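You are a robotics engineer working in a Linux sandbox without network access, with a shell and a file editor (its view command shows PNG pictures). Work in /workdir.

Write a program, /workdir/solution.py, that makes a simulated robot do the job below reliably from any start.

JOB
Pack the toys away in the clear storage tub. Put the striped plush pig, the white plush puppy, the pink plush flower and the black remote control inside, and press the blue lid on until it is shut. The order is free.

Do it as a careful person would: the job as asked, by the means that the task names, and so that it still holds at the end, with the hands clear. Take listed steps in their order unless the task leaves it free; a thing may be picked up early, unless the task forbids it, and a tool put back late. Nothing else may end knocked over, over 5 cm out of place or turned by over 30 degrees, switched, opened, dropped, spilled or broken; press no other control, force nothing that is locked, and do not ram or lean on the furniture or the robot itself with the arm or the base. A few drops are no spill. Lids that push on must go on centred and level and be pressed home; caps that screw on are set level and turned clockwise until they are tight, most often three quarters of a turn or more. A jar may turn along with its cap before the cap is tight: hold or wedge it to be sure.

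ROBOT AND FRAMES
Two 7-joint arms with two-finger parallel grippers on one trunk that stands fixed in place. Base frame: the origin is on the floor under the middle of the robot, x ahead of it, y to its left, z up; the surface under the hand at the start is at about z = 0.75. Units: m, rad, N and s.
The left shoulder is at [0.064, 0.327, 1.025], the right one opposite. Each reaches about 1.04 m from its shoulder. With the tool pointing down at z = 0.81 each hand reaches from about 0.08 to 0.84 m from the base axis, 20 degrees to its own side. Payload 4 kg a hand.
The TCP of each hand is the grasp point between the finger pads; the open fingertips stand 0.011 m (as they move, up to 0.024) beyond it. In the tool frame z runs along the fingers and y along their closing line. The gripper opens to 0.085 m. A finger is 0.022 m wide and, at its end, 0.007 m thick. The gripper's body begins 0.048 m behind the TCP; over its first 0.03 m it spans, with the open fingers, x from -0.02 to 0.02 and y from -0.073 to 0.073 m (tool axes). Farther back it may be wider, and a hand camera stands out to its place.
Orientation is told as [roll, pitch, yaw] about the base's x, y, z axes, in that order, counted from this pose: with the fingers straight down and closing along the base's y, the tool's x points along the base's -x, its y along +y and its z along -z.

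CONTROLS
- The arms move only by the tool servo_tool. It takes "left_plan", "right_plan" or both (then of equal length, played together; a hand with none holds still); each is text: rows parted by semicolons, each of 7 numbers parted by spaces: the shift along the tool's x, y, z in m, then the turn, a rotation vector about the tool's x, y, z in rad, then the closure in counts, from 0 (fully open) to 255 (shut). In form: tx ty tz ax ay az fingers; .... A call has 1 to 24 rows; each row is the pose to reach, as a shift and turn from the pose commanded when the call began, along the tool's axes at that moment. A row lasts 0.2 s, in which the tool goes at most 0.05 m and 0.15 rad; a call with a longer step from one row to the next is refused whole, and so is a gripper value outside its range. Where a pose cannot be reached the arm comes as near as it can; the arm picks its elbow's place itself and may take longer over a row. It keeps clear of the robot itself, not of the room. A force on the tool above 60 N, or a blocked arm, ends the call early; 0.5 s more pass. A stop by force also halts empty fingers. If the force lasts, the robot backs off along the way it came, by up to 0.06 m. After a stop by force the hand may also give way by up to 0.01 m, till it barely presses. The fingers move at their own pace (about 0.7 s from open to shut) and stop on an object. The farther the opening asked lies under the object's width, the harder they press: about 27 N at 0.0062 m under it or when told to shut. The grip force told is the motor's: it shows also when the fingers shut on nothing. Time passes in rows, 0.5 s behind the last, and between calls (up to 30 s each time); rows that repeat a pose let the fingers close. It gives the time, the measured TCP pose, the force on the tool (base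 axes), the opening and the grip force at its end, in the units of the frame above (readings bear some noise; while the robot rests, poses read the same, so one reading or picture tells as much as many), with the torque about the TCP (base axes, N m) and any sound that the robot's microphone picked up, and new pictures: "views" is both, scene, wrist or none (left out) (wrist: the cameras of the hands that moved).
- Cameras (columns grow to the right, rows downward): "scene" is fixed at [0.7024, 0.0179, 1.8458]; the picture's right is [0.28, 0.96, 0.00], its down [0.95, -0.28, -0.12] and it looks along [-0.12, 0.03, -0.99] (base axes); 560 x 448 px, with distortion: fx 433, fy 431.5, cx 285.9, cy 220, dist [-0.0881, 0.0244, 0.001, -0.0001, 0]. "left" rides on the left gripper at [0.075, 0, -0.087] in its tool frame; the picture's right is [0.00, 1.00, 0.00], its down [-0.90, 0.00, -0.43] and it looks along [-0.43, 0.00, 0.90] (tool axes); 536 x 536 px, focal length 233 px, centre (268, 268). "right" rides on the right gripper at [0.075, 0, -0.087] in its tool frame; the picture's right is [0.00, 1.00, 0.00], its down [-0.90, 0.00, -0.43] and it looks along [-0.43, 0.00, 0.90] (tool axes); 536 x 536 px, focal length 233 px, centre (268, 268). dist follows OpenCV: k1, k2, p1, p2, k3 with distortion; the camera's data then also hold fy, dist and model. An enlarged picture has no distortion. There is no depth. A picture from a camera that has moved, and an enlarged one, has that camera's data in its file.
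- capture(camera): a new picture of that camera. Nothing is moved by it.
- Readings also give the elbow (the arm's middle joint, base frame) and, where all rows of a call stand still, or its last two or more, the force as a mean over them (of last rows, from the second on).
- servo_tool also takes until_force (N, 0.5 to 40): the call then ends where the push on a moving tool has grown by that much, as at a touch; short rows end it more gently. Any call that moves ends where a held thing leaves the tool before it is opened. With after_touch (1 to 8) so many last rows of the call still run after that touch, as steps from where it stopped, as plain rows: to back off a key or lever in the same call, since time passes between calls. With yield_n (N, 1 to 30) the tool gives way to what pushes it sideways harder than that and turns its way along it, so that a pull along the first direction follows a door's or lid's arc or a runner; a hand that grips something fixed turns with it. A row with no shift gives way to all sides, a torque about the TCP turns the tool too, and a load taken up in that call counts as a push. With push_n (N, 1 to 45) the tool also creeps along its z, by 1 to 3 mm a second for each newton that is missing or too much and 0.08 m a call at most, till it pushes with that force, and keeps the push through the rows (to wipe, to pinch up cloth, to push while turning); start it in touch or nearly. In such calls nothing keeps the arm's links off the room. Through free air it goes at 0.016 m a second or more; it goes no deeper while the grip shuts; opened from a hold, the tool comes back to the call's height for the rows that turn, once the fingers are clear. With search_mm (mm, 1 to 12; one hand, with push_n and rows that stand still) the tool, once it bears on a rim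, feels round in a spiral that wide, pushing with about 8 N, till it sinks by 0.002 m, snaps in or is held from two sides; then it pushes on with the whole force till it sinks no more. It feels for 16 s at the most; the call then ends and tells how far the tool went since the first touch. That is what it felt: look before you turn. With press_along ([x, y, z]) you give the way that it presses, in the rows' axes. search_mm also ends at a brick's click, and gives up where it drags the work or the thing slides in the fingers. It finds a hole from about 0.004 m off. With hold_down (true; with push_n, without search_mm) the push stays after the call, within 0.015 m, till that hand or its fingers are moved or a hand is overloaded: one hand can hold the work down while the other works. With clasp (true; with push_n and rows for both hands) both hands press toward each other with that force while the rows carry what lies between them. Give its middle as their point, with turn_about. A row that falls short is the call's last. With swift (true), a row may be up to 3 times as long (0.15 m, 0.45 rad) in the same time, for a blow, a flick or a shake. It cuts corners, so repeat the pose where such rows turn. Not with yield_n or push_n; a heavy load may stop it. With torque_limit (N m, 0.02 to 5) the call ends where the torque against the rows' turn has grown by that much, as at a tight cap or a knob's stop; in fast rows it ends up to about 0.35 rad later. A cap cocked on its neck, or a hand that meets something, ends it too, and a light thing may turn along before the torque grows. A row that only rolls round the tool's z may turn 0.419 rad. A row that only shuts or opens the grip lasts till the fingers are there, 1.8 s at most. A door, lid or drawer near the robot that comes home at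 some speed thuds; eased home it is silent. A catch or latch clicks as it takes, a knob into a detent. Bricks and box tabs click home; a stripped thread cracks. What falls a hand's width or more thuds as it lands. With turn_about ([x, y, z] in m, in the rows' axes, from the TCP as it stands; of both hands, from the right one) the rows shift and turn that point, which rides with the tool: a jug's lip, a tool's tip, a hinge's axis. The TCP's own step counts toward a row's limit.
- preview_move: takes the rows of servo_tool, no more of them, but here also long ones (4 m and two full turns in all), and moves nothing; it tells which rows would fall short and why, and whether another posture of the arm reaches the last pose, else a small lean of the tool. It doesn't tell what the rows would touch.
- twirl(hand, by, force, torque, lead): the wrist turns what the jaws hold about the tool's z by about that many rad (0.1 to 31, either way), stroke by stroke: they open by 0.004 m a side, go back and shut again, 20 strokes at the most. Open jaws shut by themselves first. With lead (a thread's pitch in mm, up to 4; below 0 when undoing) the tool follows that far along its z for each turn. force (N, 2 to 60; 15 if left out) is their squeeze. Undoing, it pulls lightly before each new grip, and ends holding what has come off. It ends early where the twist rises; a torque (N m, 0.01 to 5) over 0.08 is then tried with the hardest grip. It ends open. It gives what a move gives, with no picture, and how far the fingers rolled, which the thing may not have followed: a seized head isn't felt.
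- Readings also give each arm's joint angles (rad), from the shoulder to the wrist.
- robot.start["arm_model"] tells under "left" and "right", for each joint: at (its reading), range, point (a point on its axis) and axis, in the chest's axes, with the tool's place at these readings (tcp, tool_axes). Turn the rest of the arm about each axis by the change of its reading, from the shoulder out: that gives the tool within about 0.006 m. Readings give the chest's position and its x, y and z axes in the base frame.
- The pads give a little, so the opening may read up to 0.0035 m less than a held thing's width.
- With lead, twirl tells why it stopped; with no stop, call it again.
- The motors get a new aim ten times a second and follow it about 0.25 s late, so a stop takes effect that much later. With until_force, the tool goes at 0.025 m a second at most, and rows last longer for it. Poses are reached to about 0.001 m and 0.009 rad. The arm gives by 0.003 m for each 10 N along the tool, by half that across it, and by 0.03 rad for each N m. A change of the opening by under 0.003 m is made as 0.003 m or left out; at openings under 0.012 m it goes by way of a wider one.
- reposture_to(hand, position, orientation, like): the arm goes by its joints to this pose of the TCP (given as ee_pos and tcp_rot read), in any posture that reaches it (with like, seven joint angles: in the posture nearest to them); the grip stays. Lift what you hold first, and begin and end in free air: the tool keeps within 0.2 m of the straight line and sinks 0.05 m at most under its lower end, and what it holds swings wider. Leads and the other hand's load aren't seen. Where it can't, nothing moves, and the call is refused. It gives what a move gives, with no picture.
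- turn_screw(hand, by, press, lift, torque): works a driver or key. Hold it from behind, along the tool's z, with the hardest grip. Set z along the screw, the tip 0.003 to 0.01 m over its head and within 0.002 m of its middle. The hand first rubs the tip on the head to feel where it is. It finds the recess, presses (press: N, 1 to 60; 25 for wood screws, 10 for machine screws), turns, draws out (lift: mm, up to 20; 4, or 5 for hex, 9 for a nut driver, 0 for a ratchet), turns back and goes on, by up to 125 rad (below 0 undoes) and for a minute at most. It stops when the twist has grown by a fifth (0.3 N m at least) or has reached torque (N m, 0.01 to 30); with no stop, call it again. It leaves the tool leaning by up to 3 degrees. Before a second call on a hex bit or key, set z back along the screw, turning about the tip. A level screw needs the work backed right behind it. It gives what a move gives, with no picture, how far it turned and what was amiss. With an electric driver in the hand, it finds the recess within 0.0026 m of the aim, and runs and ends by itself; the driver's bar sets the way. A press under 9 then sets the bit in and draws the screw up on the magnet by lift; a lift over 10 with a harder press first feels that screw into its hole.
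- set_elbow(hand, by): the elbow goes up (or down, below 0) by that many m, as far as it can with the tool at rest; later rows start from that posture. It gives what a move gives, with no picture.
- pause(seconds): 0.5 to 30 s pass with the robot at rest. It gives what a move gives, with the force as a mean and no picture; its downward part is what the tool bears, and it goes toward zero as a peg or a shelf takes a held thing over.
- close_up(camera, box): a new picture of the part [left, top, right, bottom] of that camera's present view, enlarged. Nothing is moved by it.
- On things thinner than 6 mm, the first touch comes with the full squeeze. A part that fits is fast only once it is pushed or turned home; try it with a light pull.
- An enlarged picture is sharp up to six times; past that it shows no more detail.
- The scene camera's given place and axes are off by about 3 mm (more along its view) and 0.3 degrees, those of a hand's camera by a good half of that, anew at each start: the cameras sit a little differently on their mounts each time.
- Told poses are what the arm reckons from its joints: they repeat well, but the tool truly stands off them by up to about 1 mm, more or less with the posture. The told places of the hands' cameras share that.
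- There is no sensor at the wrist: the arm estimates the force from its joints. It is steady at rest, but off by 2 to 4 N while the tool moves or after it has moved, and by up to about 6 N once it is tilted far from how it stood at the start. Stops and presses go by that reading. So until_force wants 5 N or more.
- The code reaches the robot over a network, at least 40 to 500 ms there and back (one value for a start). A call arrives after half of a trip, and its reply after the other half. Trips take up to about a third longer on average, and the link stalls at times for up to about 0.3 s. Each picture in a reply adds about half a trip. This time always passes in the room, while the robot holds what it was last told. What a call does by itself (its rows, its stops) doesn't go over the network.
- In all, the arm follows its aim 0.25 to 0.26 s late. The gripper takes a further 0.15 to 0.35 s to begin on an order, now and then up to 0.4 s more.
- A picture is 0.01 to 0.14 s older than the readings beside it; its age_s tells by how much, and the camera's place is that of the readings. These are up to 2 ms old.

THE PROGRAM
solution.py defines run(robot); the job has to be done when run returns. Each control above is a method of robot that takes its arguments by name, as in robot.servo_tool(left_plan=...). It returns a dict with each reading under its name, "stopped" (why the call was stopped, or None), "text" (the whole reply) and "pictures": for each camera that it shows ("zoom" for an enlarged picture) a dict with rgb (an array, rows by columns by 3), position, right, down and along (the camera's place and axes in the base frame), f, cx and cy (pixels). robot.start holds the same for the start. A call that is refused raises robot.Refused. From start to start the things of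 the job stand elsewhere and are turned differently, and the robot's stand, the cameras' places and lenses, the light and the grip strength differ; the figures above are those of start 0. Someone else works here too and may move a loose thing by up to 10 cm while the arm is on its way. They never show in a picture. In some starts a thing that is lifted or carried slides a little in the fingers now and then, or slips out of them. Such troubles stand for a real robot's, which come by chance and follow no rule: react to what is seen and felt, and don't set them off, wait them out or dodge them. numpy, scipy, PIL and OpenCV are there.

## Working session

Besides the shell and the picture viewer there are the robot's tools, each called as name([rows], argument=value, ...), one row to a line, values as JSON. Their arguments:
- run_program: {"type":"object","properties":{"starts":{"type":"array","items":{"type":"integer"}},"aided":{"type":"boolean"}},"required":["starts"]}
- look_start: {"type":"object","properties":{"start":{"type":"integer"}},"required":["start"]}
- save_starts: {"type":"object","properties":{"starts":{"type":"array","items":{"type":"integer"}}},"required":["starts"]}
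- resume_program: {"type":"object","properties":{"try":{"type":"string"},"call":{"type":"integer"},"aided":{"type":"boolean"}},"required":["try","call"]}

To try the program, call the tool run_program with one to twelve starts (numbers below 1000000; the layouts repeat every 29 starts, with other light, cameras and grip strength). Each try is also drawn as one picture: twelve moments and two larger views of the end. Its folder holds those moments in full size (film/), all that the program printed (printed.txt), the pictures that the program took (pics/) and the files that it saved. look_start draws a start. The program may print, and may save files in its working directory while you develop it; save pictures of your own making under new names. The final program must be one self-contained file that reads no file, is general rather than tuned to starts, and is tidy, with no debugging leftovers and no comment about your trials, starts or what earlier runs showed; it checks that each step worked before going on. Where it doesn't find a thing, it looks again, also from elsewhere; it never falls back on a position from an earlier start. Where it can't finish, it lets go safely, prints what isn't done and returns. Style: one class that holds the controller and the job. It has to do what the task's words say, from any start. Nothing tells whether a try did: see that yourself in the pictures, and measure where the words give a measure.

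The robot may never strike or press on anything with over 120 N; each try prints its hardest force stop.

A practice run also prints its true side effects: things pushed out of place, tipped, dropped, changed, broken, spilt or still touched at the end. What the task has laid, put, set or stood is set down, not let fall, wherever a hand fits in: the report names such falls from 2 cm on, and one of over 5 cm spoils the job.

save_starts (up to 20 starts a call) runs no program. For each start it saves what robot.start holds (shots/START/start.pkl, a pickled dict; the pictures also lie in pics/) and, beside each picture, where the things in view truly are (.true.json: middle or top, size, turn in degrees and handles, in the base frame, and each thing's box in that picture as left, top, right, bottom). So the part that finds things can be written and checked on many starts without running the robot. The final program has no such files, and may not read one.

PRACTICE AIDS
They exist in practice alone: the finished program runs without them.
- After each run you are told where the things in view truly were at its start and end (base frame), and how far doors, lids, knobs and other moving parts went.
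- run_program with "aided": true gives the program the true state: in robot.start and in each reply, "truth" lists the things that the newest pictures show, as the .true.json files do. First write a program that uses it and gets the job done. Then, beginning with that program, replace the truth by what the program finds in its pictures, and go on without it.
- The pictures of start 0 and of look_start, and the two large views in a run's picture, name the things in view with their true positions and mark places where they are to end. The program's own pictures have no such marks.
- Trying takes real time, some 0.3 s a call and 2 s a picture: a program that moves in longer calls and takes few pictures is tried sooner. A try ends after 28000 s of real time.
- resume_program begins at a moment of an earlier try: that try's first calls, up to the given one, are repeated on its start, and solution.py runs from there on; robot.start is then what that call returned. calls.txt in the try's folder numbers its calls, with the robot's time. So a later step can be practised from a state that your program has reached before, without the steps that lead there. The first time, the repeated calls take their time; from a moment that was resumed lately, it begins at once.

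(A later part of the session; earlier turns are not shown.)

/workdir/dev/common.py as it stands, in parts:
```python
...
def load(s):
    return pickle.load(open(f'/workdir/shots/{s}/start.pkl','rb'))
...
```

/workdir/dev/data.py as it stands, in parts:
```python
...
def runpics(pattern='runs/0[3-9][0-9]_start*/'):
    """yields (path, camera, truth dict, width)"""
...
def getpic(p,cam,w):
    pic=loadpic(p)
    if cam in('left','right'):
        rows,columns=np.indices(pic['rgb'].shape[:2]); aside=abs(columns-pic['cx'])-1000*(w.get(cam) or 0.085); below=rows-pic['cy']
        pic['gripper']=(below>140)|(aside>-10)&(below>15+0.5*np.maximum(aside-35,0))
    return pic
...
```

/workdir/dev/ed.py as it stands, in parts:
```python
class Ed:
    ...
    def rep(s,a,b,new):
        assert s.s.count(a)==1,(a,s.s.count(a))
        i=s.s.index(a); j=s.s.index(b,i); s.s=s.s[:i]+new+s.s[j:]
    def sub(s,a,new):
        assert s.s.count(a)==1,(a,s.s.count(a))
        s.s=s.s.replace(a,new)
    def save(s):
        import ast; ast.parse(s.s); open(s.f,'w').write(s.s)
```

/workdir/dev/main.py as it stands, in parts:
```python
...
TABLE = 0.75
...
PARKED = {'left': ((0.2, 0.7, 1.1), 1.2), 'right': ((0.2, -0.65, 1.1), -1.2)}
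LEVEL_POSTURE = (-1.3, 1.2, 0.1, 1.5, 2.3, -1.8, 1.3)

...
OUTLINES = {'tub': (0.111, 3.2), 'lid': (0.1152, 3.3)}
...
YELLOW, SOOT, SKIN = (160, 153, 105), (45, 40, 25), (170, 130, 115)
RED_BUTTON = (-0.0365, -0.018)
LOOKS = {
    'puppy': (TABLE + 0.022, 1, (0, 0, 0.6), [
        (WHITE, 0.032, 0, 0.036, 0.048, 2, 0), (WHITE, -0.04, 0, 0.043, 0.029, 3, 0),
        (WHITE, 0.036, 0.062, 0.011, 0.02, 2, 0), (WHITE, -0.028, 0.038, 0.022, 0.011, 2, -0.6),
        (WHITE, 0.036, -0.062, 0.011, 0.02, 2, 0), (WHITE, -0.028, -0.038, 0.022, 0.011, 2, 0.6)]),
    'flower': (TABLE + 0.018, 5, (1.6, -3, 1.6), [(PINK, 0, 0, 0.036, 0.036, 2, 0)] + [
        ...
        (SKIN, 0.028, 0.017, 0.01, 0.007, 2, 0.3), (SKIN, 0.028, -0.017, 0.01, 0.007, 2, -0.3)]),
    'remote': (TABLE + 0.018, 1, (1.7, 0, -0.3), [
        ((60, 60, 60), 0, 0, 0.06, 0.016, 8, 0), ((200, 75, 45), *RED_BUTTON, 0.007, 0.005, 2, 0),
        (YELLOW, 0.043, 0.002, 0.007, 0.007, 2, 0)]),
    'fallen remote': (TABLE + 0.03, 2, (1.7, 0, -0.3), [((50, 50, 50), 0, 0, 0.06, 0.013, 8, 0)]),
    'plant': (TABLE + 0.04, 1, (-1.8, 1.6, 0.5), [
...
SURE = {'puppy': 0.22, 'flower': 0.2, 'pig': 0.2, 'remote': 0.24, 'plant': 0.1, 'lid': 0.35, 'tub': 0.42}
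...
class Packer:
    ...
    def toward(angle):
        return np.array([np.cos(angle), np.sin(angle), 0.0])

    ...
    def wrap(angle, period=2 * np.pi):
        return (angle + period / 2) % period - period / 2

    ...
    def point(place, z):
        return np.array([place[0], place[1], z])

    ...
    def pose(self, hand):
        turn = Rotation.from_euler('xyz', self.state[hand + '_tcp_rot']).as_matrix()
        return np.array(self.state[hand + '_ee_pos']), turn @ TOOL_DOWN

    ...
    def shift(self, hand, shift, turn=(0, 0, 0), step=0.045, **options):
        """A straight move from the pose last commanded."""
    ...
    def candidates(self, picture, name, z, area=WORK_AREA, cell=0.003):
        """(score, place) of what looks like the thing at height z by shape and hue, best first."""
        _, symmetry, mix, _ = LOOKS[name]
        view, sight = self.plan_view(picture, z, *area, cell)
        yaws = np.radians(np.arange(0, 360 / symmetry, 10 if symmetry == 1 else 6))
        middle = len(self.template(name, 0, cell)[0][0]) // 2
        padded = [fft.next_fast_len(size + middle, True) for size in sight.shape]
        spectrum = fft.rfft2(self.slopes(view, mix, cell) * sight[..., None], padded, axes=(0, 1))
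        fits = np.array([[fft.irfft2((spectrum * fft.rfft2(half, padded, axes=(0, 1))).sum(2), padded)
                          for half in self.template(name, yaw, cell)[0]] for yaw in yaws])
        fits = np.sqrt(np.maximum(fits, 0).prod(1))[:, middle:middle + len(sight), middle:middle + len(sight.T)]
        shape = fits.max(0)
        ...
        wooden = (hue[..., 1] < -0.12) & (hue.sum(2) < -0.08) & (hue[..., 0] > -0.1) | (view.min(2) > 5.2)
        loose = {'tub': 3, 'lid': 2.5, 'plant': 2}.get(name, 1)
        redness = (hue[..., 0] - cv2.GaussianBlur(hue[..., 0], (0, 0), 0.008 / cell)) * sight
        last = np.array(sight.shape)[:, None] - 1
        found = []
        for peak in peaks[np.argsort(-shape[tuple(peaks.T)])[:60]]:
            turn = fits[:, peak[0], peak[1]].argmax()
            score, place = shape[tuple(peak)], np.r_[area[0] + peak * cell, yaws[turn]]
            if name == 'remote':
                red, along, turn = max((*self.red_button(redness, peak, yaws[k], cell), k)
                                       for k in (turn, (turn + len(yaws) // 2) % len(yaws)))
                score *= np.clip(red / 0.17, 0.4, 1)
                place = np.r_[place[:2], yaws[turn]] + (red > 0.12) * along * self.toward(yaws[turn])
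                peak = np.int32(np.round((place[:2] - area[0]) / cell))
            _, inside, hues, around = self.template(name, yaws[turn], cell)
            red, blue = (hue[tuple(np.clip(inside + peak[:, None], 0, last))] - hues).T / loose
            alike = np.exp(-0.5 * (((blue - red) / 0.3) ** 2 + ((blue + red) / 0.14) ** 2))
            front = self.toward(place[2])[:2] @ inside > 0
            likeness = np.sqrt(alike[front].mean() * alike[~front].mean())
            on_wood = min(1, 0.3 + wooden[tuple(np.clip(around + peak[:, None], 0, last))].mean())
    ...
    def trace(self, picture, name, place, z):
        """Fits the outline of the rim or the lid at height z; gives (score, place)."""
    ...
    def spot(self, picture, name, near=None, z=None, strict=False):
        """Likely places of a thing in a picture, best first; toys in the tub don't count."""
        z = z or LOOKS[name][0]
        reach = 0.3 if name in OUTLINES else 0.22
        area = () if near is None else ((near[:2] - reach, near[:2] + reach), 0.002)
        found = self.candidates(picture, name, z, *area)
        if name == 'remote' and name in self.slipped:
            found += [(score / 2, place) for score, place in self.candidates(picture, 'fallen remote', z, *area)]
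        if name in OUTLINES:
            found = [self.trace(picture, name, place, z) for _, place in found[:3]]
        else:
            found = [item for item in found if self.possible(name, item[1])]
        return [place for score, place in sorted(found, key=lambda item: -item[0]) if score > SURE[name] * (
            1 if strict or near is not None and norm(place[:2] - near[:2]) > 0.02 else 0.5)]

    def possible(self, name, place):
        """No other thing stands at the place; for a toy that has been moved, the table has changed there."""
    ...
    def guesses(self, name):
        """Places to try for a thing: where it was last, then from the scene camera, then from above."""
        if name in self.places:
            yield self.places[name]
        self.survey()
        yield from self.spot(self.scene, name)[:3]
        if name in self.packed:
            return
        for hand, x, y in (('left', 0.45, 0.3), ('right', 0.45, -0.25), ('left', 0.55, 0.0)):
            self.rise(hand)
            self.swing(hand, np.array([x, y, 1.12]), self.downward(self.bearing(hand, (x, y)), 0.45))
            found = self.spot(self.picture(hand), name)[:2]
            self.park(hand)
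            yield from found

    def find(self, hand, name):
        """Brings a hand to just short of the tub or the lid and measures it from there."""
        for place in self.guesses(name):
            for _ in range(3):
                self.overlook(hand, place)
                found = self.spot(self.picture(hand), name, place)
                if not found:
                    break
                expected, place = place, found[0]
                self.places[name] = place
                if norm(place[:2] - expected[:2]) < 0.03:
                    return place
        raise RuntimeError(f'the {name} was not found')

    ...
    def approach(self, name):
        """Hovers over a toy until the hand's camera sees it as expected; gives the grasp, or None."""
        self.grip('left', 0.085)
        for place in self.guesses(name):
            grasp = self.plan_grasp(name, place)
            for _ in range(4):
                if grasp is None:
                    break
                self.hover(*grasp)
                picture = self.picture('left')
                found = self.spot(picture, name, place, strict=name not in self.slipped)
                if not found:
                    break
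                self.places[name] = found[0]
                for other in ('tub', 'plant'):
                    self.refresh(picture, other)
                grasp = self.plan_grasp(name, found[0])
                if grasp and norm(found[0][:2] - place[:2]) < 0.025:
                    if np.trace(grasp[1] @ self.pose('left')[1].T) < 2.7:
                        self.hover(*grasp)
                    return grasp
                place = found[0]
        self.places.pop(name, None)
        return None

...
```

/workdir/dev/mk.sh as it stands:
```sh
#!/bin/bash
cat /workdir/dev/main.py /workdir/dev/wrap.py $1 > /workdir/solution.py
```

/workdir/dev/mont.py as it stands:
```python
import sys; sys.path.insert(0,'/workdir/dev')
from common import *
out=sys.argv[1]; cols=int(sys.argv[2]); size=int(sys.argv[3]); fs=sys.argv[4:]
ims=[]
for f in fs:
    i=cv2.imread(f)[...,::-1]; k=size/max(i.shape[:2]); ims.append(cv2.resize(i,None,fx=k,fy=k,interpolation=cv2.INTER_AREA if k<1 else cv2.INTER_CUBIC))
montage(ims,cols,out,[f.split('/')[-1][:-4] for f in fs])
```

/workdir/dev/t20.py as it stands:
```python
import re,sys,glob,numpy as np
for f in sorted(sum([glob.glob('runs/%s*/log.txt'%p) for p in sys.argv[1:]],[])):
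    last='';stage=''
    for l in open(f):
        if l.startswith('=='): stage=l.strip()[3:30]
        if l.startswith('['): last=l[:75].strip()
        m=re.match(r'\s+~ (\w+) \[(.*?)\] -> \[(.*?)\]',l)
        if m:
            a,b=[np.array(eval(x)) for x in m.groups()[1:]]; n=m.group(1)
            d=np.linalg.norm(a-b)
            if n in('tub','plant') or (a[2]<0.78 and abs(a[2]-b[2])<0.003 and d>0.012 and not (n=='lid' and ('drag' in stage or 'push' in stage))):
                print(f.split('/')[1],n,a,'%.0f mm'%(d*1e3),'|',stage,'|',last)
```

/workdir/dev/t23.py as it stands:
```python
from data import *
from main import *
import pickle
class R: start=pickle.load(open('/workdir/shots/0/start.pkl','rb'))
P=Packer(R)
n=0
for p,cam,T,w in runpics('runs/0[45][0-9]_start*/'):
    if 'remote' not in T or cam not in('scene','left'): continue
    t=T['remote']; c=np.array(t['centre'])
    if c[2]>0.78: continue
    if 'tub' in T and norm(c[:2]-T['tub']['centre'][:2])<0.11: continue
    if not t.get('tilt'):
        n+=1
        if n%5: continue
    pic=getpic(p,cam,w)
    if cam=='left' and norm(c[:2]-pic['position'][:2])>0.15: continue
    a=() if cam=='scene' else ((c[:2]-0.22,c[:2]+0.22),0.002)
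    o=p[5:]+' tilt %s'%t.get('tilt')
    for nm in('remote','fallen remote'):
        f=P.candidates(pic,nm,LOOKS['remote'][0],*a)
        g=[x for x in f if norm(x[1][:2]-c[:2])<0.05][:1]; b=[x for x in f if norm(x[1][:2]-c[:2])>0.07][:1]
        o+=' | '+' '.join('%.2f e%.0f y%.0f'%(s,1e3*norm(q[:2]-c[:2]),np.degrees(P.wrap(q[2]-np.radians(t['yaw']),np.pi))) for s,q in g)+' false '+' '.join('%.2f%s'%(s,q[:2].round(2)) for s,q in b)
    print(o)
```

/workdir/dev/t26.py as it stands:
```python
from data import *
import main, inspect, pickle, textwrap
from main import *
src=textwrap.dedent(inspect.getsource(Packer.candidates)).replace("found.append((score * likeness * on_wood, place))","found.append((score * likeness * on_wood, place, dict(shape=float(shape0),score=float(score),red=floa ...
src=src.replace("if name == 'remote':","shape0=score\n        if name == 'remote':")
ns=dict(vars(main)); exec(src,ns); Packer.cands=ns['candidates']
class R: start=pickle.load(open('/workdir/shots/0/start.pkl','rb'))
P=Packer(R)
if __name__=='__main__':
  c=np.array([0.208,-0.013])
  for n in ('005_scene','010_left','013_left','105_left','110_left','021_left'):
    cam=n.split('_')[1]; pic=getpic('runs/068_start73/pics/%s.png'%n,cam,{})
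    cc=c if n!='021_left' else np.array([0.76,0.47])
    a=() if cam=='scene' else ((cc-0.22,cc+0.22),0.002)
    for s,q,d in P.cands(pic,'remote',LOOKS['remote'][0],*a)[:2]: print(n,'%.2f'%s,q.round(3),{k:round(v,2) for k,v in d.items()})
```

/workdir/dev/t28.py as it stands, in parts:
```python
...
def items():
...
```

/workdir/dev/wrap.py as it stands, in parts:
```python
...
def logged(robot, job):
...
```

```bash
cd /workdir && cat > dev/t29.py <<'EOF'
from t26 import *
R_=pickle.load(open('/tmp/rem.pkl','rb'))
for kind in ('scene','hover','near'):
    S=[r for r in R_ if r[1]==kind]; print(kind,len(S))
    for m in [dict(C=1),dict(C=1,B=0.8),dict(C=1,B=0.9),dict(A=1,B=0.9),dict(A=1,B=1)]:
        T=[];F=[];E=[];Y=[];bad=[]
        for p,_,c,r in S:
            f=sorted([(w*x[0],x[1]) for k,w in m.items() for x in r[k]],key=lambda x:-x[0])
            g=[x for x in f if norm(x[1][:2]-c[:2])<0.04]; b=[x for x in f if norm(x[1][:2]-c[:2])>=0.04]
            T.append(g[0][0] if g else 0); F.append(b[0][0] if b else 0)
            if g:
                d=g[0][1][:2]-c[:2]; u=P.toward(c[2])[:2]; E.append((abs(d@u)*1e3,abs(d[0]*u[1]-d[1]*u[0])*1e3)); Y.append(abs(np.degrees(P.wrap(g[0][1][2]-c[2]))))
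            if T[-1]<0.25 or F[-1]>0.18: bad.append('%s:%.2f/%.2f%s'%(p.split('/')[1].split('start')[1],T[-1],F[-1],b[0][1][:2].round(2) if F[-1]>0.18 else ''))
        E=np.array(E)
        print(' ',m,'true',np.percentile(T,[0,5,20,50]).round(2),'false',np.percentile(F,[50,95,100]).round(2),'along',np.percentile(E[:,0],[50,95,100]).round(),'across',np.percentile(E[:,1],[50,95,100]).round(),'yaw',np.percentile(Y,[50,95,100]).round(),' '.join(bad[:10]))
pic=getpic('runs/068_start73/pics/021_left.png','left',{}); c=np.array([0.87,0.5])
for mix in ((1.7,0,-0.3),(1.7,0,-1),(1.7,0,-1.7)):
    P.templates={}; L=LOOKS['remote']; LOOKS['remote']=(L[0],L[1],mix,L[3])
    print('car',mix,[round(x[0],2) for x in P.cands(pic,'remote',L[0],(c-0.22,c+0.22),0.002)[:3]])
bad=[r[0] for r in R_ if r[1]=='near' and r[0].split('/')[1].split('start')[1] in('8','16')]; print(bad)
os.system('python3 dev/mont.py /tmp/m.png 2 536 '+' '.join(bad))
EOF
python3 dev/t29.py
```

```text
scene 60
  {'C': 1} true [0.14 0.21 0.32 0.39] false [0.1  0.18 0.2 ] along [ 3.  9. 11.] across [ 4.  7. 12.] yaw [ 3.  8. 12.] 15:0.14/0.17 30:0.37/0.19[ 0.48 -0.1 ] 44:0.14/0.13 62:0.35/0.18[0.92 0.6 ] 67:0.39/0.20[0.96 0.63] 69:0.21/0.09 70:0.39/0.19[0.97 0.63] 72:0.23/0.10 73:0.19/0.10
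  {'C': 1, 'B': 0.8} true [0.21 0.24 0.32 0.39] false [0.11 0.18 0.2 ] along [ 3.  9. 11.] across [ 4.  7. 12.] yaw [2. 6. 8.] 30:0.37/0.19[ 0.48 -0.1 ] 44:0.24/0.13 62:0.35/0.18[0.92 0.6 ] 67:0.39/0.20[0.96 0.63] 69:0.21/0.09 70:0.39/0.19[0.97 0.63] 72:0.23/0.10 73:0.21/0.10
  {'C': 1, 'B': 0.9} true [0.21 0.27 0.32 0.39] false [0.11 0.19 0.2 ] along [ 3.  9. 11.] across [ 4.  7. 12.] yaw [2. 6. 8.] 1:0.38/0.20[0.54 0.12] 30:0.37/0.19[ 0.48 -0.1 ] 62:0.35/0.18[0.92 0.6 ] 67:0.39/0.20[0.96 0.63] 69:0.21/0.11 70:0.39/0.19[0.97 0.63] 72:0.24/0.10 73:0.23/0.10 89:0.39/0.18[ 0.69 -0.46]
  {'A': 1, 'B': 0.9} true [0.22 0.26 0.32 0.38] false [0.11 0.18 0.2 ] along [ 2.  9. 11.] across [ 4.  9. 12.] yaw [2. 6. 8.] 1:0.35/0.20[0.54 0.12] 69:0.22/0.11 73:0.23/0.10 89:0.40/0.18[ 0.69 -0.46]
  {'A': 1, 'B': 1} true [0.22 0.27 0.33 0.4 ] false [0.12 0.18 0.22] along [ 3.  9. 11.] across [ 3.  8. 12.] yaw [3. 7. 8.] 1:0.35/0.22[0.54 0.12] 15:0.34/0.20[ 0.18 -0.05] 69:0.22/0.12 89:0.42/0.20[ 0.69 -0.46]
hover 61
  {'C': 1} true [0.28 0.33 0.41 0.48] false [0.06 0.11 0.15] along [1. 5. 6.] across [1. 3. 6.] yaw [2. 6. 8.] 
  {'C': 1, 'B': 0.8} true [0.28 0.33 0.41 0.48] false [0.08 0.16 0.21] along [1. 4. 6.] across [1. 3. 6.] yaw [2. 6. 8.] 77:0.48/0.21[0.34 0.01]
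  {'C': 1, 'B': 0.9} true [0.29 0.35 0.41 0.48] false [0.08 0.18 0.23] along [1. 4. 5.] across [1. 3. 6.] yaw [2. 6. 8.] 12:0.62/0.20[0.42 0.09] 19:0.50/0.18[0.34 0.01] 70:0.57/0.18[0.42 0.1 ] 77:0.48/0.23[0.34 0.01]
  {'A': 1, 'B': 0.9} true [0.29 0.32 0.36 0.42] false [0.08 0.18 0.23] along [1. 4. 5.] across [1. 4. 4.] yaw [3. 8. 8.] 12:0.58/0.20[0.42 0.09] 19:0.42/0.18[0.34 0.01] 70:0.53/0.18[0.42 0.1 ] 77:0.43/0.23[0.34 0.01]
  {'A': 1, 'B': 1} true [0.32 0.35 0.4  0.45] false [0.08 0.2  0.26] along [1. 4. 5.] across [1. 3. 4.] yaw [3. 8. 8.] 12:0.58/0.22[0.42 0.09] 19:0.45/0.20[0.34 0.01] 39:0.58/0.19[0.38 0.  ] 41:0.56/0.20[0.42 0.1 ] 70:0.53/0.20[0.42 0.1 ] 77:0.45/0.26[0.34 0.01]
near 57
  {'C': 1} true [0.1  0.3  0.34 0.39] false [0.06 0.11 0.16] along [1. 4. 6.] across [ 1.  4. 14.] yaw [  2.   7. 179.] 8:0.10/0.05 16:0.12/0.04
  {'C': 1, 'B': 0.8} true [0.1  0.3  0.34 0.39] false [0.07 0.12 0.17] along [1. 4. 6.] across [ 1.  4. 14.] yaw [  2.   7. 179.] 8:0.10/0.05 16:0.12/0.05
  {'C': 1, 'B': 0.9} true [0.1  0.31 0.35 0.4 ] false [0.07 0.13 0.19] along [1. 4. 6.] across [ 1.  4. 14.] yaw [  2.   7. 179.] 8:0.10/0.05 16:0.12/0.05 18:0.43/0.19[0.21 0.33]
  {'A': 1, 'B': 0.9} true [0.1  0.29 0.35 0.4 ] false [0.08 0.12 0.19] along [ 1.  5. 20.] across [ 2.  5. 14.] yaw [  2.   7. 179.] 8:0.10/0.05 16:0.10/0.05 18:0.43/0.19[0.21 0.33]
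  {'A': 1, 'B': 1} true [0.1  0.33 0.38 0.42] false [0.08 0.14 0.21] along [1. 4. 6.] across [ 2.  4. 14.] yaw [  2.   7. 179.] 8:0.10/0.05 16:0.11/0.06 18:0.47/0.21[0.21 0.33]
car (1.7, 0, -0.3) [np.float64(0.22), np.float64(0.19), np.float64(0.18)]
car (1.7, 0, -1) [np.float64(0.21), np.float64(0.19), np.float32(0.13)]
car (1.7, 0, -1.7) [np.float64(0.15), np.float32(0.15), np.float64(0.15)]
['runs/036_start8/pics/011_left.png', 'runs/041_start16/pics/011_left.png']
```

View /tmp/m.png

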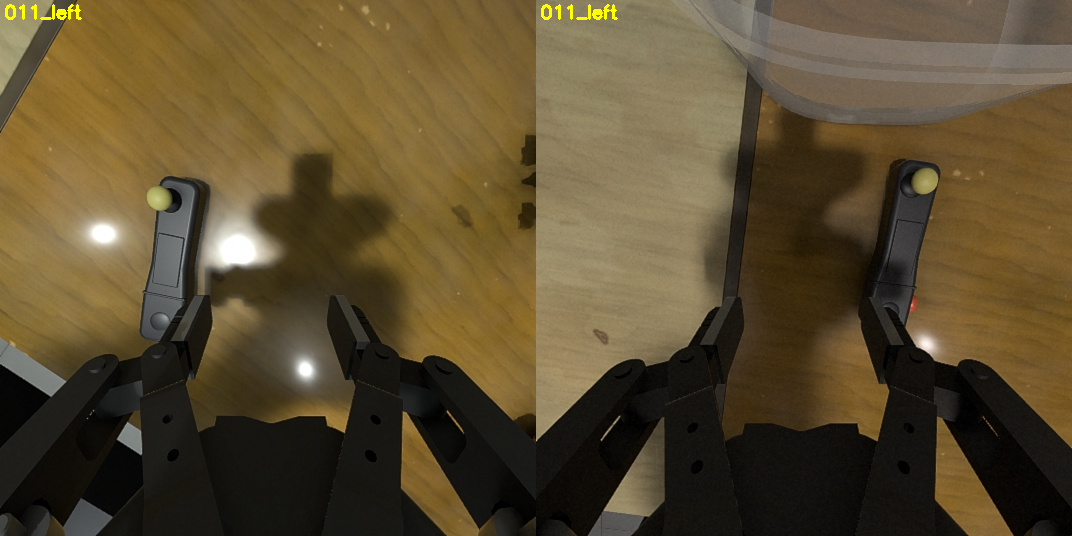

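```bash
cd /workdir && cat dev/ed.py && cat > dev/e1.py <<'EOF'
from ed import Ed
e=Ed()
e.sub("""RED_BUTTON = (-0.0365, -0.018)
""","""RED_BUTTON = (-0.0365, -0.018)
REMOTE = [((60, 60, 60), 0, 0, 0.06, 0.016, 8, 0), ((200, 75, 45), *RED_BUTTON, 0.007, 0.005, 2, 0),
          (YELLOW, 0.043, 0.002, 0.007, 0.007, 2, 0)]
""")
e.sub("""    'remote': (TABLE + 0.018, 1, (1.7, 0, -0.3), [
        ((60, 60, 60), 0, 0, 0.06, 0.016, 8, 0), ((200, 75, 45), *RED_BUTTON, 0.007, 0.005, 2, 0),
        (YELLOW, 0.043, 0.002, 0.007, 0.007, 2, 0)]),
""","""    'remote': (TABLE + 0.018, 1, (1.7, 0, -1.0), REMOTE),
    'glaring remote': (TABLE + 0.018, 1, (1.7, 0, -1.7), REMOTE),
""")
e.sub("""        _, symmetry, mix, _ = LOOKS[name]
""","""        _, symmetry, mix, patches = LOOKS[name]
""")
e.sub("""            if name == 'remote':
                red, along""","""            if patches is REMOTE:
                red, along""")
e.sub("""        if name == 'remote' and name in self.slipped:
            found += [(score / 2, place) for score, place in self.candidates(picture, 'fallen remote', z, *area)]
""","""        if name == 'remote':
            for look, trust in [('glaring remote', 0.8)] + [('fallen remote', 0.5)] * (name in self.slipped):
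                found += [(trust * score, place) for score, place in self.candidates(picture, look, z, *area)]
""")
e.sub("""        for hand, x, y in (('left', 0.45, 0.3), ('right', 0.45, -0.25), ('left', 0.55, 0.0)):
""","""        for hand, x, y in LOOKOUTS:
""")
e.sub("""LEVEL_POSTURE = (""","""LOOKOUTS = (('left', 0.45, 0.3), ('right', 0.45, -0.25), ('left', 0.55, 0.0), ('left', 0.27, 0.1))
LEVEL_POSTURE = (""")
e.sub("""    def find(self, hand, name):
""","""    def examine(self, hand, name, place, strict=False):
        \"\"\"A hand's picture and a thing's likely places in it; if none, from a step aside, out of the glare.\"\"\"
        picture = self.picture(hand)
        found = self.spot(picture, name, place, strict=strict)
        if not found:
            step = 0.08 * self.point(self.pose(hand)[1][:, 1], 0)
            self.shift(hand, step)
            picture = self.picture(hand)
            found = self.spot(picture, name, place, strict=strict)
            self.shift(hand, -step)
        return picture, found

    def find(self, hand, name):
""")
e.sub("""                found = self.spot(self.picture(hand), name, place)
                if not found:
                    break
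                expected""","""                _, found = self.examine(hand, name, place)
                if not found:
                    break
                expected""")
e.sub("""                picture = self.picture('left')
                found = self.spot(picture, name, place, strict=name not in self.slipped)
""","""                picture, found = self.examine('left', name, place, strict=name not in self.slipped)
""")
e.save()
EOF
cd dev && python3 e1.py && cd .. && diff dev/main_v6.py dev/main.py | head -90; python3 dev/t23.py 2>&1 | grep -v "tilt None\|tilt 0" | cut -c1-200 | head -30
```

```text
class Ed:
    def __init__(s,f='/workdir/dev/main.py'): s.f=f; s.s=open(f).read()
    def rep(s,a,b,new):
        assert s.s.count(a)==1,(a,s.s.count(a))
        i=s.s.index(a); j=s.s.index(b,i); s.s=s.s[:i]+new+s.s[j:]
    def sub(s,a,new):
        assert s.s.count(a)==1,(a,s.s.count(a))
        s.s=s.s.replace(a,new)
    def save(s):
        import ast; ast.parse(s.s); open(s.f,'w').write(s.s)
26a27
> LOOKOUTS = (('left', 0.45, 0.3), ('right', 0.45, -0.25), ('left', 0.55, 0.0), ('left', 0.27, 0.1))
43a45,46
> REMOTE = [((60, 60, 60), 0, 0, 0.06, 0.016, 8, 0), ((200, 75, 45), *RED_BUTTON, 0.007, 0.005, 2, 0),
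>           (YELLOW, 0.043, 0.002, 0.007, 0.007, 2, 0)]
57,59c60,61
<     'remote': (TABLE + 0.018, 1, (1.7, 0, -0.3), [
<         ((60, 60, 60), 0, 0, 0.06, 0.016, 8, 0), ((200, 75, 45), *RED_BUTTON, 0.007, 0.005, 2, 0),
<         (YELLOW, 0.043, 0.002, 0.007, 0.007, 2, 0)]),
---
>     'remote': (TABLE + 0.018, 1, (1.7, 0, -1.0), REMOTE),
>     'glaring remote': (TABLE + 0.018, 1, (1.7, 0, -1.7), REMOTE),
369c371
<         _, symmetry, mix, _ = LOOKS[name]
---
>         _, symmetry, mix, patches = LOOKS[name]
389c391
<             if name == 'remote':
---
>             if patches is REMOTE:
451,452c453,455
<         if name == 'remote' and name in self.slipped:
<             found += [(score / 2, place) for score, place in self.candidates(picture, 'fallen remote', z, *area)]
---
>         if name == 'remote':
>             for look, trust in [('glaring remote', 0.8)] + [('fallen remote', 0.5)] * (name in self.slipped):
>                 found += [(trust * score, place) for score, place in self.candidates(picture, look, z, *area)]
500c503
<         for hand, x, y in (('left', 0.45, 0.3), ('right', 0.45, -0.25), ('left', 0.55, 0.0)):
---
>         for hand, x, y in LOOKOUTS:
506a510,521
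>     def examine(self, hand, name, place, strict=False):
>         """A hand's picture and a thing's likely places in it; if none, from a step aside, out of the glare."""
>         picture = self.picture(hand)
>         found = self.spot(picture, name, place, strict=strict)
>         if not found:
>             step = 0.08 * self.point(self.pose(hand)[1][:, 1], 0)
>             self.shift(hand, step)
>             picture = self.picture(hand)
>             found = self.spot(picture, name, place, strict=strict)
>             self.shift(hand, -step)
>         return picture, found
> 
512c527
<                 found = self.spot(self.picture(hand), name, place)
---
>                 _, found = self.examine(hand, name, place)
576,577c591
<                 picture = self.picture('left')
<                 found = self.spot(picture, name, place, strict=name not in self.slipped)
---
>                 picture, found = self.examine('left', name, place, strict=name not in self.slipped)
053_start40/pics/027_scene.png tilt 90 | 0.14 e8 y2 false 0.09[ 0.42 -0.04] | 0.65 e8 y-4 false 0.41[0.95 0.53]
053_start40/pics/030_left.png tilt 90 | 0.17 e4 y2 false 0.09[0.53 0.39] | 0.57 e4 y2 false 0.15[0.39 0.48]
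053_start40/pics/044_left.png tilt 90 | 0.06 e20 y-8 false 0.07[0.54 0.36] | 0.19 e18 y-10 false 0.24[0.54 0.37]
053_start40/pics/068_left.png tilt 90 | 0.09 e45 y32 false 0.07[0.38 0.31] | 0.21 e26 y32 false 0.23[0.38 0.31]
053_start40/pics/076_scene.png tilt 90 | 0.13 e8 y2 false 0.10[0.62 0.11] | 0.65 e8 y-4 false 0.41[0.95 0.53]
053_start40/pics/081_left.png tilt 90 | 0.12 e2 y2 false 0.05[0.34 0.36] | 0.29 e2 y-4 false 0.12[0.34 0.29]
053_start40/pics/087_left.png tilt 90 | 0.08 e12 y12 false 0.10[0.38 0.31] | 0.25 e35 y20 false 0.24[0.37 0.31]
053_start40/pics/109_left.png tilt 90 | 0.06 e12 y-8 false 0.10[0.51 0.26] | 0.19 e11 y8 false 0.23[0.54 0.47]
053_start40/pics/120_scene.png tilt 90 | 0.13 e8 y2 false 0.16[0.65 0.29] | 0.66 e8 y-4 false 0.40[0.95 0.53]
053_start40/pics/123_left.png tilt 90 | 0.19 e2 y2 false 0.12[0.54 0.42] | 0.57 e2 y2 false 0.16[0.57 0.42]
053_start40/pics/127_scene.png tilt 90 | 0.13 e8 y2 false 0.16[0.65 0.29] | 0.66 e8 y-4 false 0.40[0.95 0.53]
053_start40/pics/129_left.png tilt 90 | 0.16 e2 y2 false 0.13[0.54 0.42] | 0.57 e2 y2 false 0.16[0.57 0.42]
053_start40/pics/132_left.png tilt 90 | 0.14 e4 y2 false 0.09[0.55 0.37] | 0.59 e4 y2 false 0.26[0.54 0.42]
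054_start45/pics/027_scene.png tilt 168 | 0.14 e6 y5 false 0.10[0.89 0.43] | 0.71 e9 y-1 false 0.33[1.04 0.29]
054_start45/pics/030_left.png tilt 168 | 0.17 e2 y5 false 0.08[0.38 0.36] | 0.65 e3 y-1 false 0.23[0.38 0.36]
054_start45/pics/032_left.png tilt 168 | 0.17 e22 y5 false 0.03[0.62 0.32] | 0.68 e3 y-1 false 0.09[0.61 0.32]
055_start40/pics/029_scene.png tilt 90 | 0.13 e8 y2 false 0.09[ 0.42 -0.04] | 0.66 e8 y-4 false 0.41[0.95 0.53]
055_start40/pics/031_scene.png tilt 90 | 0.13 e8 y2 false 0.09[ 0.41 -0.04] | 0.65 e8 y-4 false 0.40[0.95 0.53]
055_start40/pics/034_left.png tilt 90 | 0.12 e2 y2 false 0.09[0.53 0.39] | 0.59 e4 y2 false 0.19[0.39 0.48]
055_start40/pics/036_left.png tilt 90 | 0.13 e4 y2 false 0.04[0.46 0.4 ] | 0.56 e8 y2 false 0.09[0.45 0.47]
057_start70/pics/043_scene.png tilt 125 | 0.13 e9 y-1 false 0.20[0.97 0.63] | 0.57 e11 y1 false 0.27[ 1.   -0.56]
057_start70/pics/046_left.png tilt 125 | 0.17 e2 y-1 false 0.05[0.28 0.  ] | 0.53 e2 y1 false 0.11[0.27 0.07]
057_start70/pics/048_left.png tilt 125 | 0.16 e2 y-1 false 0.02[0.46 0.1 ] | 0.40 e13 y7 false 0.08[0.4 0.2]
057_start70/pics/053_left.png tilt 125 | 0.21 e2 y-1 false 0.05[0.28 0.07] | 0.50 e4 y-5 false 0.13[0.28 0.07]
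057_start70/pics/055_left.png tilt 125 | 0.16 e3 y-1 false 0.02[0.44 0.09] | 0.39 e13 y7 false 0.08[0.41 0.22]
```

```bash
cd /workdir && cat > dev/t30.py <<'EOF'
from data import *
from main import *
import pickle
class R: start=pickle.load(open('/workdir/shots/0/start.pkl','rb'))
P=Packer(R)
I=[]
for p,cam,T,w in runpics('runs/0[4-6][0-9]_start*/'):
    if 'remote' not in T or cam not in('scene','left'): continue
    t=T['remote']; c=np.array(t['centre'])
    if c[2]>0.78 or not t.get('tilt') or t['tilt']<45: continue
    if 'tub' in T and norm(c[:2]-T['tub']['centre'][:2])<0.11: continue
    pic=getpic(p,cam,w)
    if cam=='left' and norm(c[:2]-pic['position'][:2])>0.1: continue
    I.append((p,cam,pic,c))
for n in ('005_scene','010_left','013_left'):
    p='runs/068_start73/pics/%s.png'%n; cam=n.split('_')[1]; I.append((p,cam,getpic(p,cam,{}),np.array([0.208,-0.013])))
for p,cam,pic,c in I:
    a=() if cam=='scene' else ((c[:2]-0.22,c[:2]+0.22),0.002); o=p[5:]
    for mix in ((1.7,0,-0.3),(1.7,0,-1.0)):
        P.templates={}; L=LOOKS['fallen remote']; LOOKS['fallen remote']=(L[0],L[1],mix,L[3])
        f=P.candidates(pic,'fallen remote',LOOKS['remote'][0],*a)
        g=[x for x in f if norm(x[1][:2]-c[:2])<0.05][:1]; b=[x for x in f if norm(x[1][:2]-c[:2])>0.07][:1]
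        o+=' | '+' '.join('%.2f e%.0f'%(s,1e3*norm(q[:2]-c[:2])) for s,q in g)+' false '+' '.join('%.2f%s'%(s,q[:2].round(2)) for s,q in b)
    print(o)
EOF
python3 dev/t30.py
```

```text
053_start40/pics/027_scene.png | 0.65 e8 false 0.41[0.95 0.53] | 0.68 e8 false 0.35[0.98 0.23]
053_start40/pics/030_left.png | 0.57 e4 false 0.15[0.39 0.48] | 0.62 e2 false 0.43[0.53 0.38]
053_start40/pics/044_left.png | 0.19 e18 false 0.24[0.54 0.37] | 0.18 e18 false 0.21[0.55 0.37]
053_start40/pics/068_left.png | 0.21 e26 false 0.23[0.38 0.31] | 0.20 e27 false 0.21[0.38 0.31]
053_start40/pics/076_scene.png | 0.65 e8 false 0.41[0.95 0.53] | 0.68 e8 false 0.36[0.98 0.26]
053_start40/pics/087_left.png | 0.25 e35 false 0.24[0.37 0.31] | 0.25 e10 false 0.22[0.38 0.31]
053_start40/pics/109_left.png | 0.19 e11 false 0.23[0.54 0.47] | 0.16 e11 false 0.23[0.54 0.47]
053_start40/pics/120_scene.png | 0.66 e8 false 0.40[0.95 0.53] | 0.68 e8 false 0.36[0.98 0.23]
053_start40/pics/123_left.png | 0.57 e2 false 0.16[0.57 0.42] | 0.62 e2 false 0.18[0.53 0.37]
053_start40/pics/127_scene.png | 0.66 e8 false 0.40[0.95 0.53] | 0.68 e8 false 0.35[0.98 0.31]
053_start40/pics/129_left.png | 0.57 e2 false 0.16[0.57 0.42] | 0.63 e2 false 0.18[0.53 0.37]
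053_start40/pics/132_left.png | 0.59 e4 false 0.26[0.54 0.42] | 0.62 e4 false 0.21[0.54 0.38]
054_start45/pics/027_scene.png | 0.71 e9 false 0.33[1.04 0.29] | 0.71 e9 false 0.28[1.04 0.29]
054_start45/pics/030_left.png | 0.65 e3 false 0.23[0.38 0.36] | 0.71 e3 false 0.29[0.38 0.36]
054_start45/pics/032_left.png | 0.68 e3 false 0.09[0.61 0.32] | 0.71 e3 false 0.08[0.57 0.25]
055_start40/pics/029_scene.png | 0.66 e8 false 0.41[0.95 0.53] | 0.68 e8 false 0.36[0.95 0.53]
055_start40/pics/031_scene.png | 0.65 e8 false 0.40[0.95 0.53] | 0.68 e8 false 0.35[0.98 0.39]
055_start40/pics/034_left.png | 0.59 e4 false 0.19[0.39 0.48] | 0.63 e2 false 0.41[0.53 0.38]
055_start40/pics/036_left.png | 0.56 e8 false 0.09[0.45 0.47] | 0.60 e8 false 0.09[0.45 0.47]
057_start70/pics/043_scene.png | 0.57 e11 false 0.27[ 1.   -0.56] | 0.60 e11 false 0.30[0.89 0.12]
057_start70/pics/046_left.png | 0.53 e2 false 0.11[0.27 0.07] | 0.57 e2 false 0.13[0.28 0.11]
057_start70/pics/048_left.png | 0.40 e13 false 0.08[0.4 0.2] | 0.48 e9 false 0.08[0.45 0.09]
057_start70/pics/053_left.png | 0.50 e4 false 0.13[0.28 0.07] | 0.54 e4 false 0.12[0.28 0.07]
057_start70/pics/055_left.png | 0.39 e13 false 0.08[0.41 0.22] | 0.47 e9 false 0.08[0.44 0.09]
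068_start73/pics/005_scene.png | 0.23 e11 false 0.38[0.99 0.29] | 0.26 e11 false 0.39[ 0.76 -0.55]
068_start73/pics/010_left.png | 0.30 e3 false 0.20[0.17 0.06] | 0.39 e2 false 0.19[0.17 0.07]
068_start73/pics/013_left.png | 0.30 e2 false 0.19[0.17 0.06] | 0.38 e2 false 0.19[0.17 0.08]
```

```bash
cd /workdir && cat > dev/e1.py <<'EOF'
from ed import Ed
e=Ed()
e.rep("""        found = self.candidates(picture, name, z, *area)
        if name == 'remote':""","""    def possible(self""","""        looks = {name: 1}
        if name == 'remote':
            looks['glaring remote'] = 0.8
            if name in self.slipped:
                looks['fallen remote'] = 0.5
        found = [(trust * score, place) for look, trust in looks.items()
                 for score, place in self.candidates(picture, look, z, *area)]
        if name in OUTLINES:
            found = [self.trace(picture, name, place, z) for _, place in found[:3]]
        else:
            found = [item for item in found if self.possible(name, item[1])]
        places = []
        for score, place in sorted(found, key=lambda item: -item[0]):
            doubtful = strict or near is not None and norm(place[:2] - near[:2]) > 0.02
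            if score > SURE[name] * (1 if doubtful else 0.5):
                if all(norm(place[:2] - better[:2]) > 0.008 for better in places):
                    places.append(place)
        return places

""")
e.save()
EOF
cd dev && python3 e1.py && cd .. && dev/mk.sh && awk 'length>119' dev/main.py
```

```text
(no output)
```

run_program(starts=[73,15,44,8,16], aided=true)

```text
start 73: the program ran to its end; ended at 283 s after 139 calls; force stops 0; side effects: none; picture: runs/069_start73/film.png
truly, at the start (base frame, m): remote control middle [0.208, -0.013, 0.761], turned 72.0 degrees; storage tub top [0.528, 0.325, 0.753], turned -16.0 degrees; striped plush pig middle [0.4, -0.154, 0.776]; storage tub middle [0.528, 0.325, 0.802], turned -16.0 degrees; plush puppy middle [0.74, 0.031, 0.768]; plush flower middle [0.592, -0.099, 0.768]; artificial plant middle [0.583, 0.034, 0.781], turned -129.0 degrees; light button middle [0.214, -0.053, 0.764], slid to -0.0 (shut 0.0, open 0.003); drive stick middle [0.218, 0.03, 0.787], turned to -0.0 degrees (shut 0.0, open 25.0)
truly, at the end (base frame, m): remote control middle [0.514, 0.281, 0.764], turned 158.0 degrees; striped plush pig middle [0.566, 0.293, 0.797]; storage tub middle [0.528, 0.327, 0.802], turned -16.0 degrees; plush puppy middle [0.558, 0.34, 0.813]; plush flower middle [0.538, 0.353, 0.77]
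truly, parts that move: light button slides from 0 (shut) to 3 (open) mm: -0 at the start, -0 to -0 on the way, -0 at the end; drive stick turns from 0 (shut) to 25 (open) degrees: -0 at the start, -0.1 to -0 on the way, -0 at the end; front wheels turns from 0 (shut) to 360 (open) degrees: 6 at the start, 6 to 6 on the way, 6 at the end; rear wheels turns from 0 (shut) to 360 (open) degrees: 0 at the start, 0 to 0 on the way, 0 at the end; clear pencil case lid turns from 0 (shut) to 115 (open) degrees: -0 at the start, -0 to -0 on the way, -0 at the end; blue pencil case lid turns from 0 (shut) to 115 (open) degrees: -0 at the start, -0 to -0 on the way, -0 at the end; pink box lid turns from 0 (shut) to 115 (open) degrees: -0 at the start, -0 to -0 on the way, -0 at the end
picks 4 surveys 2 stowlooks 5 drags 1 pushes 1 presses 1 takes 1 stick 0 refused 0 lost 0 short 0 | The toys are in the tub and the lid is shut.

start 15: the program ran to its end; ended at 272 s after 139 calls; force stops 0; side effects: none; picture: runs/069_start15/film.png
truly, at the start (base frame, m): remote control middle [0.208, -0.013, 0.761], turned 72.0 degrees; storage tub top [0.528, 0.325, 0.753], turned -16.0 degrees; striped plush pig middle [0.4, -0.154, 0.776]; storage tub middle [0.528, 0.325, 0.802], turned -16.0 degrees; plush puppy middle [0.74, 0.031, 0.768]; plush flower middle [0.592, -0.099, 0.768]; drive stick middle [0.218, 0.03, 0.787], turned to -0.0 degrees (shut 0.0, open 25.0); light button middle [0.214, -0.053, 0.764], slid to -0.0 (shut 0.0, open 0.003)
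truly, at the end (base frame, m): remote control middle [0.513, 0.279, 0.764], turned 160.0 degrees; striped plush pig middle [0.553, 0.281, 0.802]; storage tub middle [0.529, 0.325, 0.802], turned -16.0 degrees; plush puppy middle [0.56, 0.335, 0.808]; plush flower middle [0.532, 0.35, 0.77]
truly, parts that move: drive stick turns from 0 (shut) to 25 (open) degrees: -0 at the start, -0 to -0 on the way, 0 at the end; light button slides from 0 (shut) to 3 (open) mm: -0 at the start, -0 to -0 on the way, -0 at the end; front wheels turns from 0 (shut) to 360 (open) degrees: 6 at the start, 6 to 6 on the way, 6 at the end; rear wheels turns from 0 (shut) to 360 (open) degrees: 0 at the start, 0 to 0 on the way, 0 at the end; clear pencil case lid turns from 0 (shut) to 115 (open) degrees: -0 at the start, -0 to -0 on the way, -0 at the end; blue pencil case lid turns from 0 (shut) to 115 (open) degrees: -0 at the start, -0 to -0 on the way, -0 at the end; pink box lid turns from 0 (shut) to 115 (open) degrees: -0 at the start, -0 to -0 on the way, -0 at the end
picks 4 surveys 2 stowlooks 5 drags 1 pushes 1 presses 1 takes 1 stick 0 refused 0 lost 0 short 0 | The toys are in the tub and the lid is shut.

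start 44: the program ran to its end; ended at 326 s after 139 calls; force stops 0; side effects: none; picture: runs/069_start44/film.png
truly, at the start (base frame, m): remote control middle [0.208, -0.013, 0.761], turned 72.0 degrees; storage tub top [0.528, 0.325, 0.753], turned -16.0 degrees; striped plush pig middle [0.4, -0.154, 0.776]; storage tub middle [0.528, 0.325, 0.802], turned -16.0 degrees; plush puppy middle [0.74, 0.031, 0.768]; plush flower middle [0.592, -0.099, 0.768]; drive stick middle [0.218, 0.03, 0.787], turned to -0.0 degrees (shut 0.0, open 25.0); artificial plant middle [0.583, 0.034, 0.781], turned -129.0 degrees; light button middle [0.214, -0.053, 0.764], slid to -0.0 (shut 0.0, open 0.003)
truly, at the end (base frame, m): remote control middle [0.513, 0.28, 0.764], turned 161.0 degrees; striped plush pig middle [0.548, 0.279, 0.801]; storage tub middle [0.528, 0.325, 0.802], turned -16.0 degrees; plush puppy middle [0.545, 0.336, 0.809]; plush flower middle [0.538, 0.352, 0.77]
truly, parts that move: drive stick turns from 0 (shut) to 25 (open) degrees: -0 at the start, -0.1 to 0.2 on the way, -0 at the end; light button slides from 0 (shut) to 3 (open) mm: -0 at the start, -0 to -0 on the way, -0 at the end; front wheels turns from 0 (shut) to 360 (open) degrees: 6 at the start, 6 to 6 on the way, 6 at the end; rear wheels turns from 0 (shut) to 360 (open) degrees: 0 at the start, 0 to 0 on the way, 0 at the end; clear pencil case lid turns from 0 (shut) to 115 (open) degrees: -0 at the start, -0 to -0 on the way, -0 at the end; blue pencil case lid turns from 0 (shut) to 115 (open) degrees: -0 at the start, -0 to -0 on the way, -0 at the end; pink box lid turns from 0 (shut) to 115 (open) degrees: -0 at the start, -0 to -0 on the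 way, -0 at the end
picks 4 surveys 2 stowlooks 5 drags 1 pushes 1 presses 1 takes 1 stick 0 refused 0 lost 0 short 0 | The toys are in the tub and the lid is shut.

start 8: the program ran to its end; ended at 344 s after 139 calls; force stops 0; side effects: none; picture: runs/069_start8/film.png
truly, at the start (base frame, m): remote control middle [0.469, 0.166, 0.761], turned 34.0 degrees; storage tub top [0.698, 0.371, 0.753], turned -154.0 degrees; striped plush pig middle [0.5, -0.154, 0.776]; storage tub middle [0.698, 0.371, 0.802], turned -154.0 degrees; plush puppy middle [0.84, 0.031, 0.768]; plush flower middle [0.692, -0.099, 0.768]; drive stick middle [0.503, 0.194, 0.787], turned to -0.0 degrees (shut 0.0, open 25.0); light button middle [0.449, 0.13, 0.764], slid to -0.0 (shut 0.0, open 0.003)
truly, at the end (base frame, m): remote control middle [0.717, 0.322, 0.764], turned 23.0 degrees; striped plush pig middle [0.694, 0.314, 0.802]; storage tub middle [0.699, 0.371, 0.802], turned -154.0 degrees; plush puppy middle [0.711, 0.387, 0.8]; plush flower middle [0.685, 0.392, 0.77]
truly, parts that move: drive stick turns from 0 (shut) to 25 (open) degrees: -0 at the start, -0 to 0.1 on the way, 0 at the end; light button slides from 0 (shut) to 3 (open) mm: -0 at the start, -0 to -0 on the way, -0 at the end; front wheels turns from 0 (shut) to 360 (open) degrees: 6 at the start, 6 to 6 on the way, 6 at the end; rear wheels turns from 0 (shut) to 360 (open) degrees: 0 at the start, 0 to 0 on the way, 0 at the end; test button slides from 0 (shut) to 3 (open) mm: -0 at the start, -0 to -0 on the way, -0 at the end; clear pencil case lid turns from 0 (shut) to 115 (open) degrees: -0 at the start, -0 to -0 on the way, -0 at the end; blue pencil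 case lid turns from 0 (shut) to 115 (open) degrees: -0 at the start, -0 to -0 on the way, -0 at the end; pink box lid turns from 0 (shut) to 115 (open) degrees: -0 at the start, -0 to -0 on the way, -0 at the end
picks 4 surveys 2 stowlooks 5 drags 1 pushes 1 presses 1 takes 1 stick 0 refused 0 lost 0 short 0 | The toys are in the tub and the lid is shut.

start 16: the program ran to its end; ended at 330 s after 139 calls; force stops 0; side effects: none; picture: runs/069_start16/film.png
truly, at the start (base frame, m): remote control middle [0.505, 0.324, 0.761], turned 5.0 degrees; storage tub top [0.702, 0.309, 0.753], turned -172.0 degrees; striped plush pig middle [0.45, -0.154, 0.776]; storage tub middle [0.702, 0.309, 0.802], turned -172.0 degrees; plush puppy middle [0.79, 0.031, 0.768]; plush flower middle [0.642, -0.099, 0.768]; light button middle [0.471, 0.303, 0.764], slid to -0.0 (shut 0.0, open 0.003); drive stick middle [0.549, 0.331, 0.787], turned to -0.0 degrees (shut 0.0, open 25.0)
truly, at the end (base frame, m): remote control middle [0.708, 0.261, 0.764], turned 4.0 degrees; striped plush pig middle [0.686, 0.259, 0.802]; storage tub middle [0.703, 0.309, 0.802], turned -172.0 degrees; plush puppy middle [0.716, 0.324, 0.801]; plush flower middle [0.697, 0.333, 0.77]
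truly, parts that move: light button slides from 0 (shut) to 3 (open) mm: -0 at the start, -0 to -0 on the way, -0 at the end; drive stick turns from 0 (shut) to 25 (open) degrees: -0 at the start, -0.1 to 0.1 on the way, 0 at the end; front wheels turns from 0 (shut) to 360 (open) degrees: 6 at the start, 6 to 6 on the way, 6 at the end; rear wheels turns from 0 (shut) to 360 (open) degrees: 0 at the start, 0 to 0 on the way, 0 at the end; clear pencil case lid turns from 0 (shut) to 115 (open) degrees: -0 at the start, -0 to -0 on the way, -0 at the end; blue pencil case lid turns from 0 (shut) to 115 (open) degrees: -0 at the start, -0 to -0 on the way, -0 at the end; car power switch slides from 0 (shut) to 6 (open) mm: 0 at the start, 0 to 0 on the way, 0 at the end; pink box lid turns from 0 (shut) to 115 (open) degrees: -0 at the start, -0 to -0 on the way, -0 at the end
picks 4 surveys 2 stowlooks 5 drags 1 pushes 1 presses 1 takes 1 stick 0 refused 0 lost 0 short 0 | The toys are in the tub and the lid is shut.
```

```bash
cd /workdir && python3 dev/t20.py 069; grep -h "cand glaring\|cand remote" runs/069_start73/log.txt | head; cat > dev/r7.py <<'EOF'

class Blind(Dev):
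    first = False
    def examine(s, hand, name, place, strict=False):
        s.first = True
        print('== examine', hand, name)
        return super().examine(hand, name, place, strict)
    def spot(s, picture, name, near=None, z=None, strict=False):
        r = super().spot(picture, name, near, z, strict)
        if s.first: s.first = False; return []
        if name == 'remote' and picture is s.scene: return []
        return r
def run(robot):
    logged(robot, lambda spy: Blind(spy).run())
EOF
dev/mk.sh /workdir/dev/r7.py
```

```text
    cand remote 0.19[ 0.217 -0.01   1.047] 0.10[ 0.762 -0.548  4.887] err mm [9.  2.9] -12.0 deg
    cand glaring remote 0.25[ 0.213 -0.015  1.396] 0.12[0.744 0.028 4.014] 
    cand remote 0.31[ 0.212 -0.016  1.396] 0.15[ 0.199 -0.037  1.222] err mm [ 4.2 -3.4] 8.0 deg
    cand glaring remote 0.35[ 0.206 -0.016  1.396] 0.27[ 0.207 -0.017  1.222] 
    cand remote 0.31[ 0.206 -0.013  1.222] 0.09[ 0.212 -0.012  4.712] err mm [-2.3 -0.4] -2.0 deg
    cand glaring remote 0.36[ 0.21  -0.014  1.222] 0.31[ 0.206 -0.02   1.222] 
    cand remote 0.16[0.497 0.318 1.92 ] 0.15[0.487 0.286 2.793] err mm [-17.5  38.8] -49.0 deg
    cand glaring remote 0.15[0.504 0.323 1.745] 0.13[0.488 0.288 2.793] 
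```

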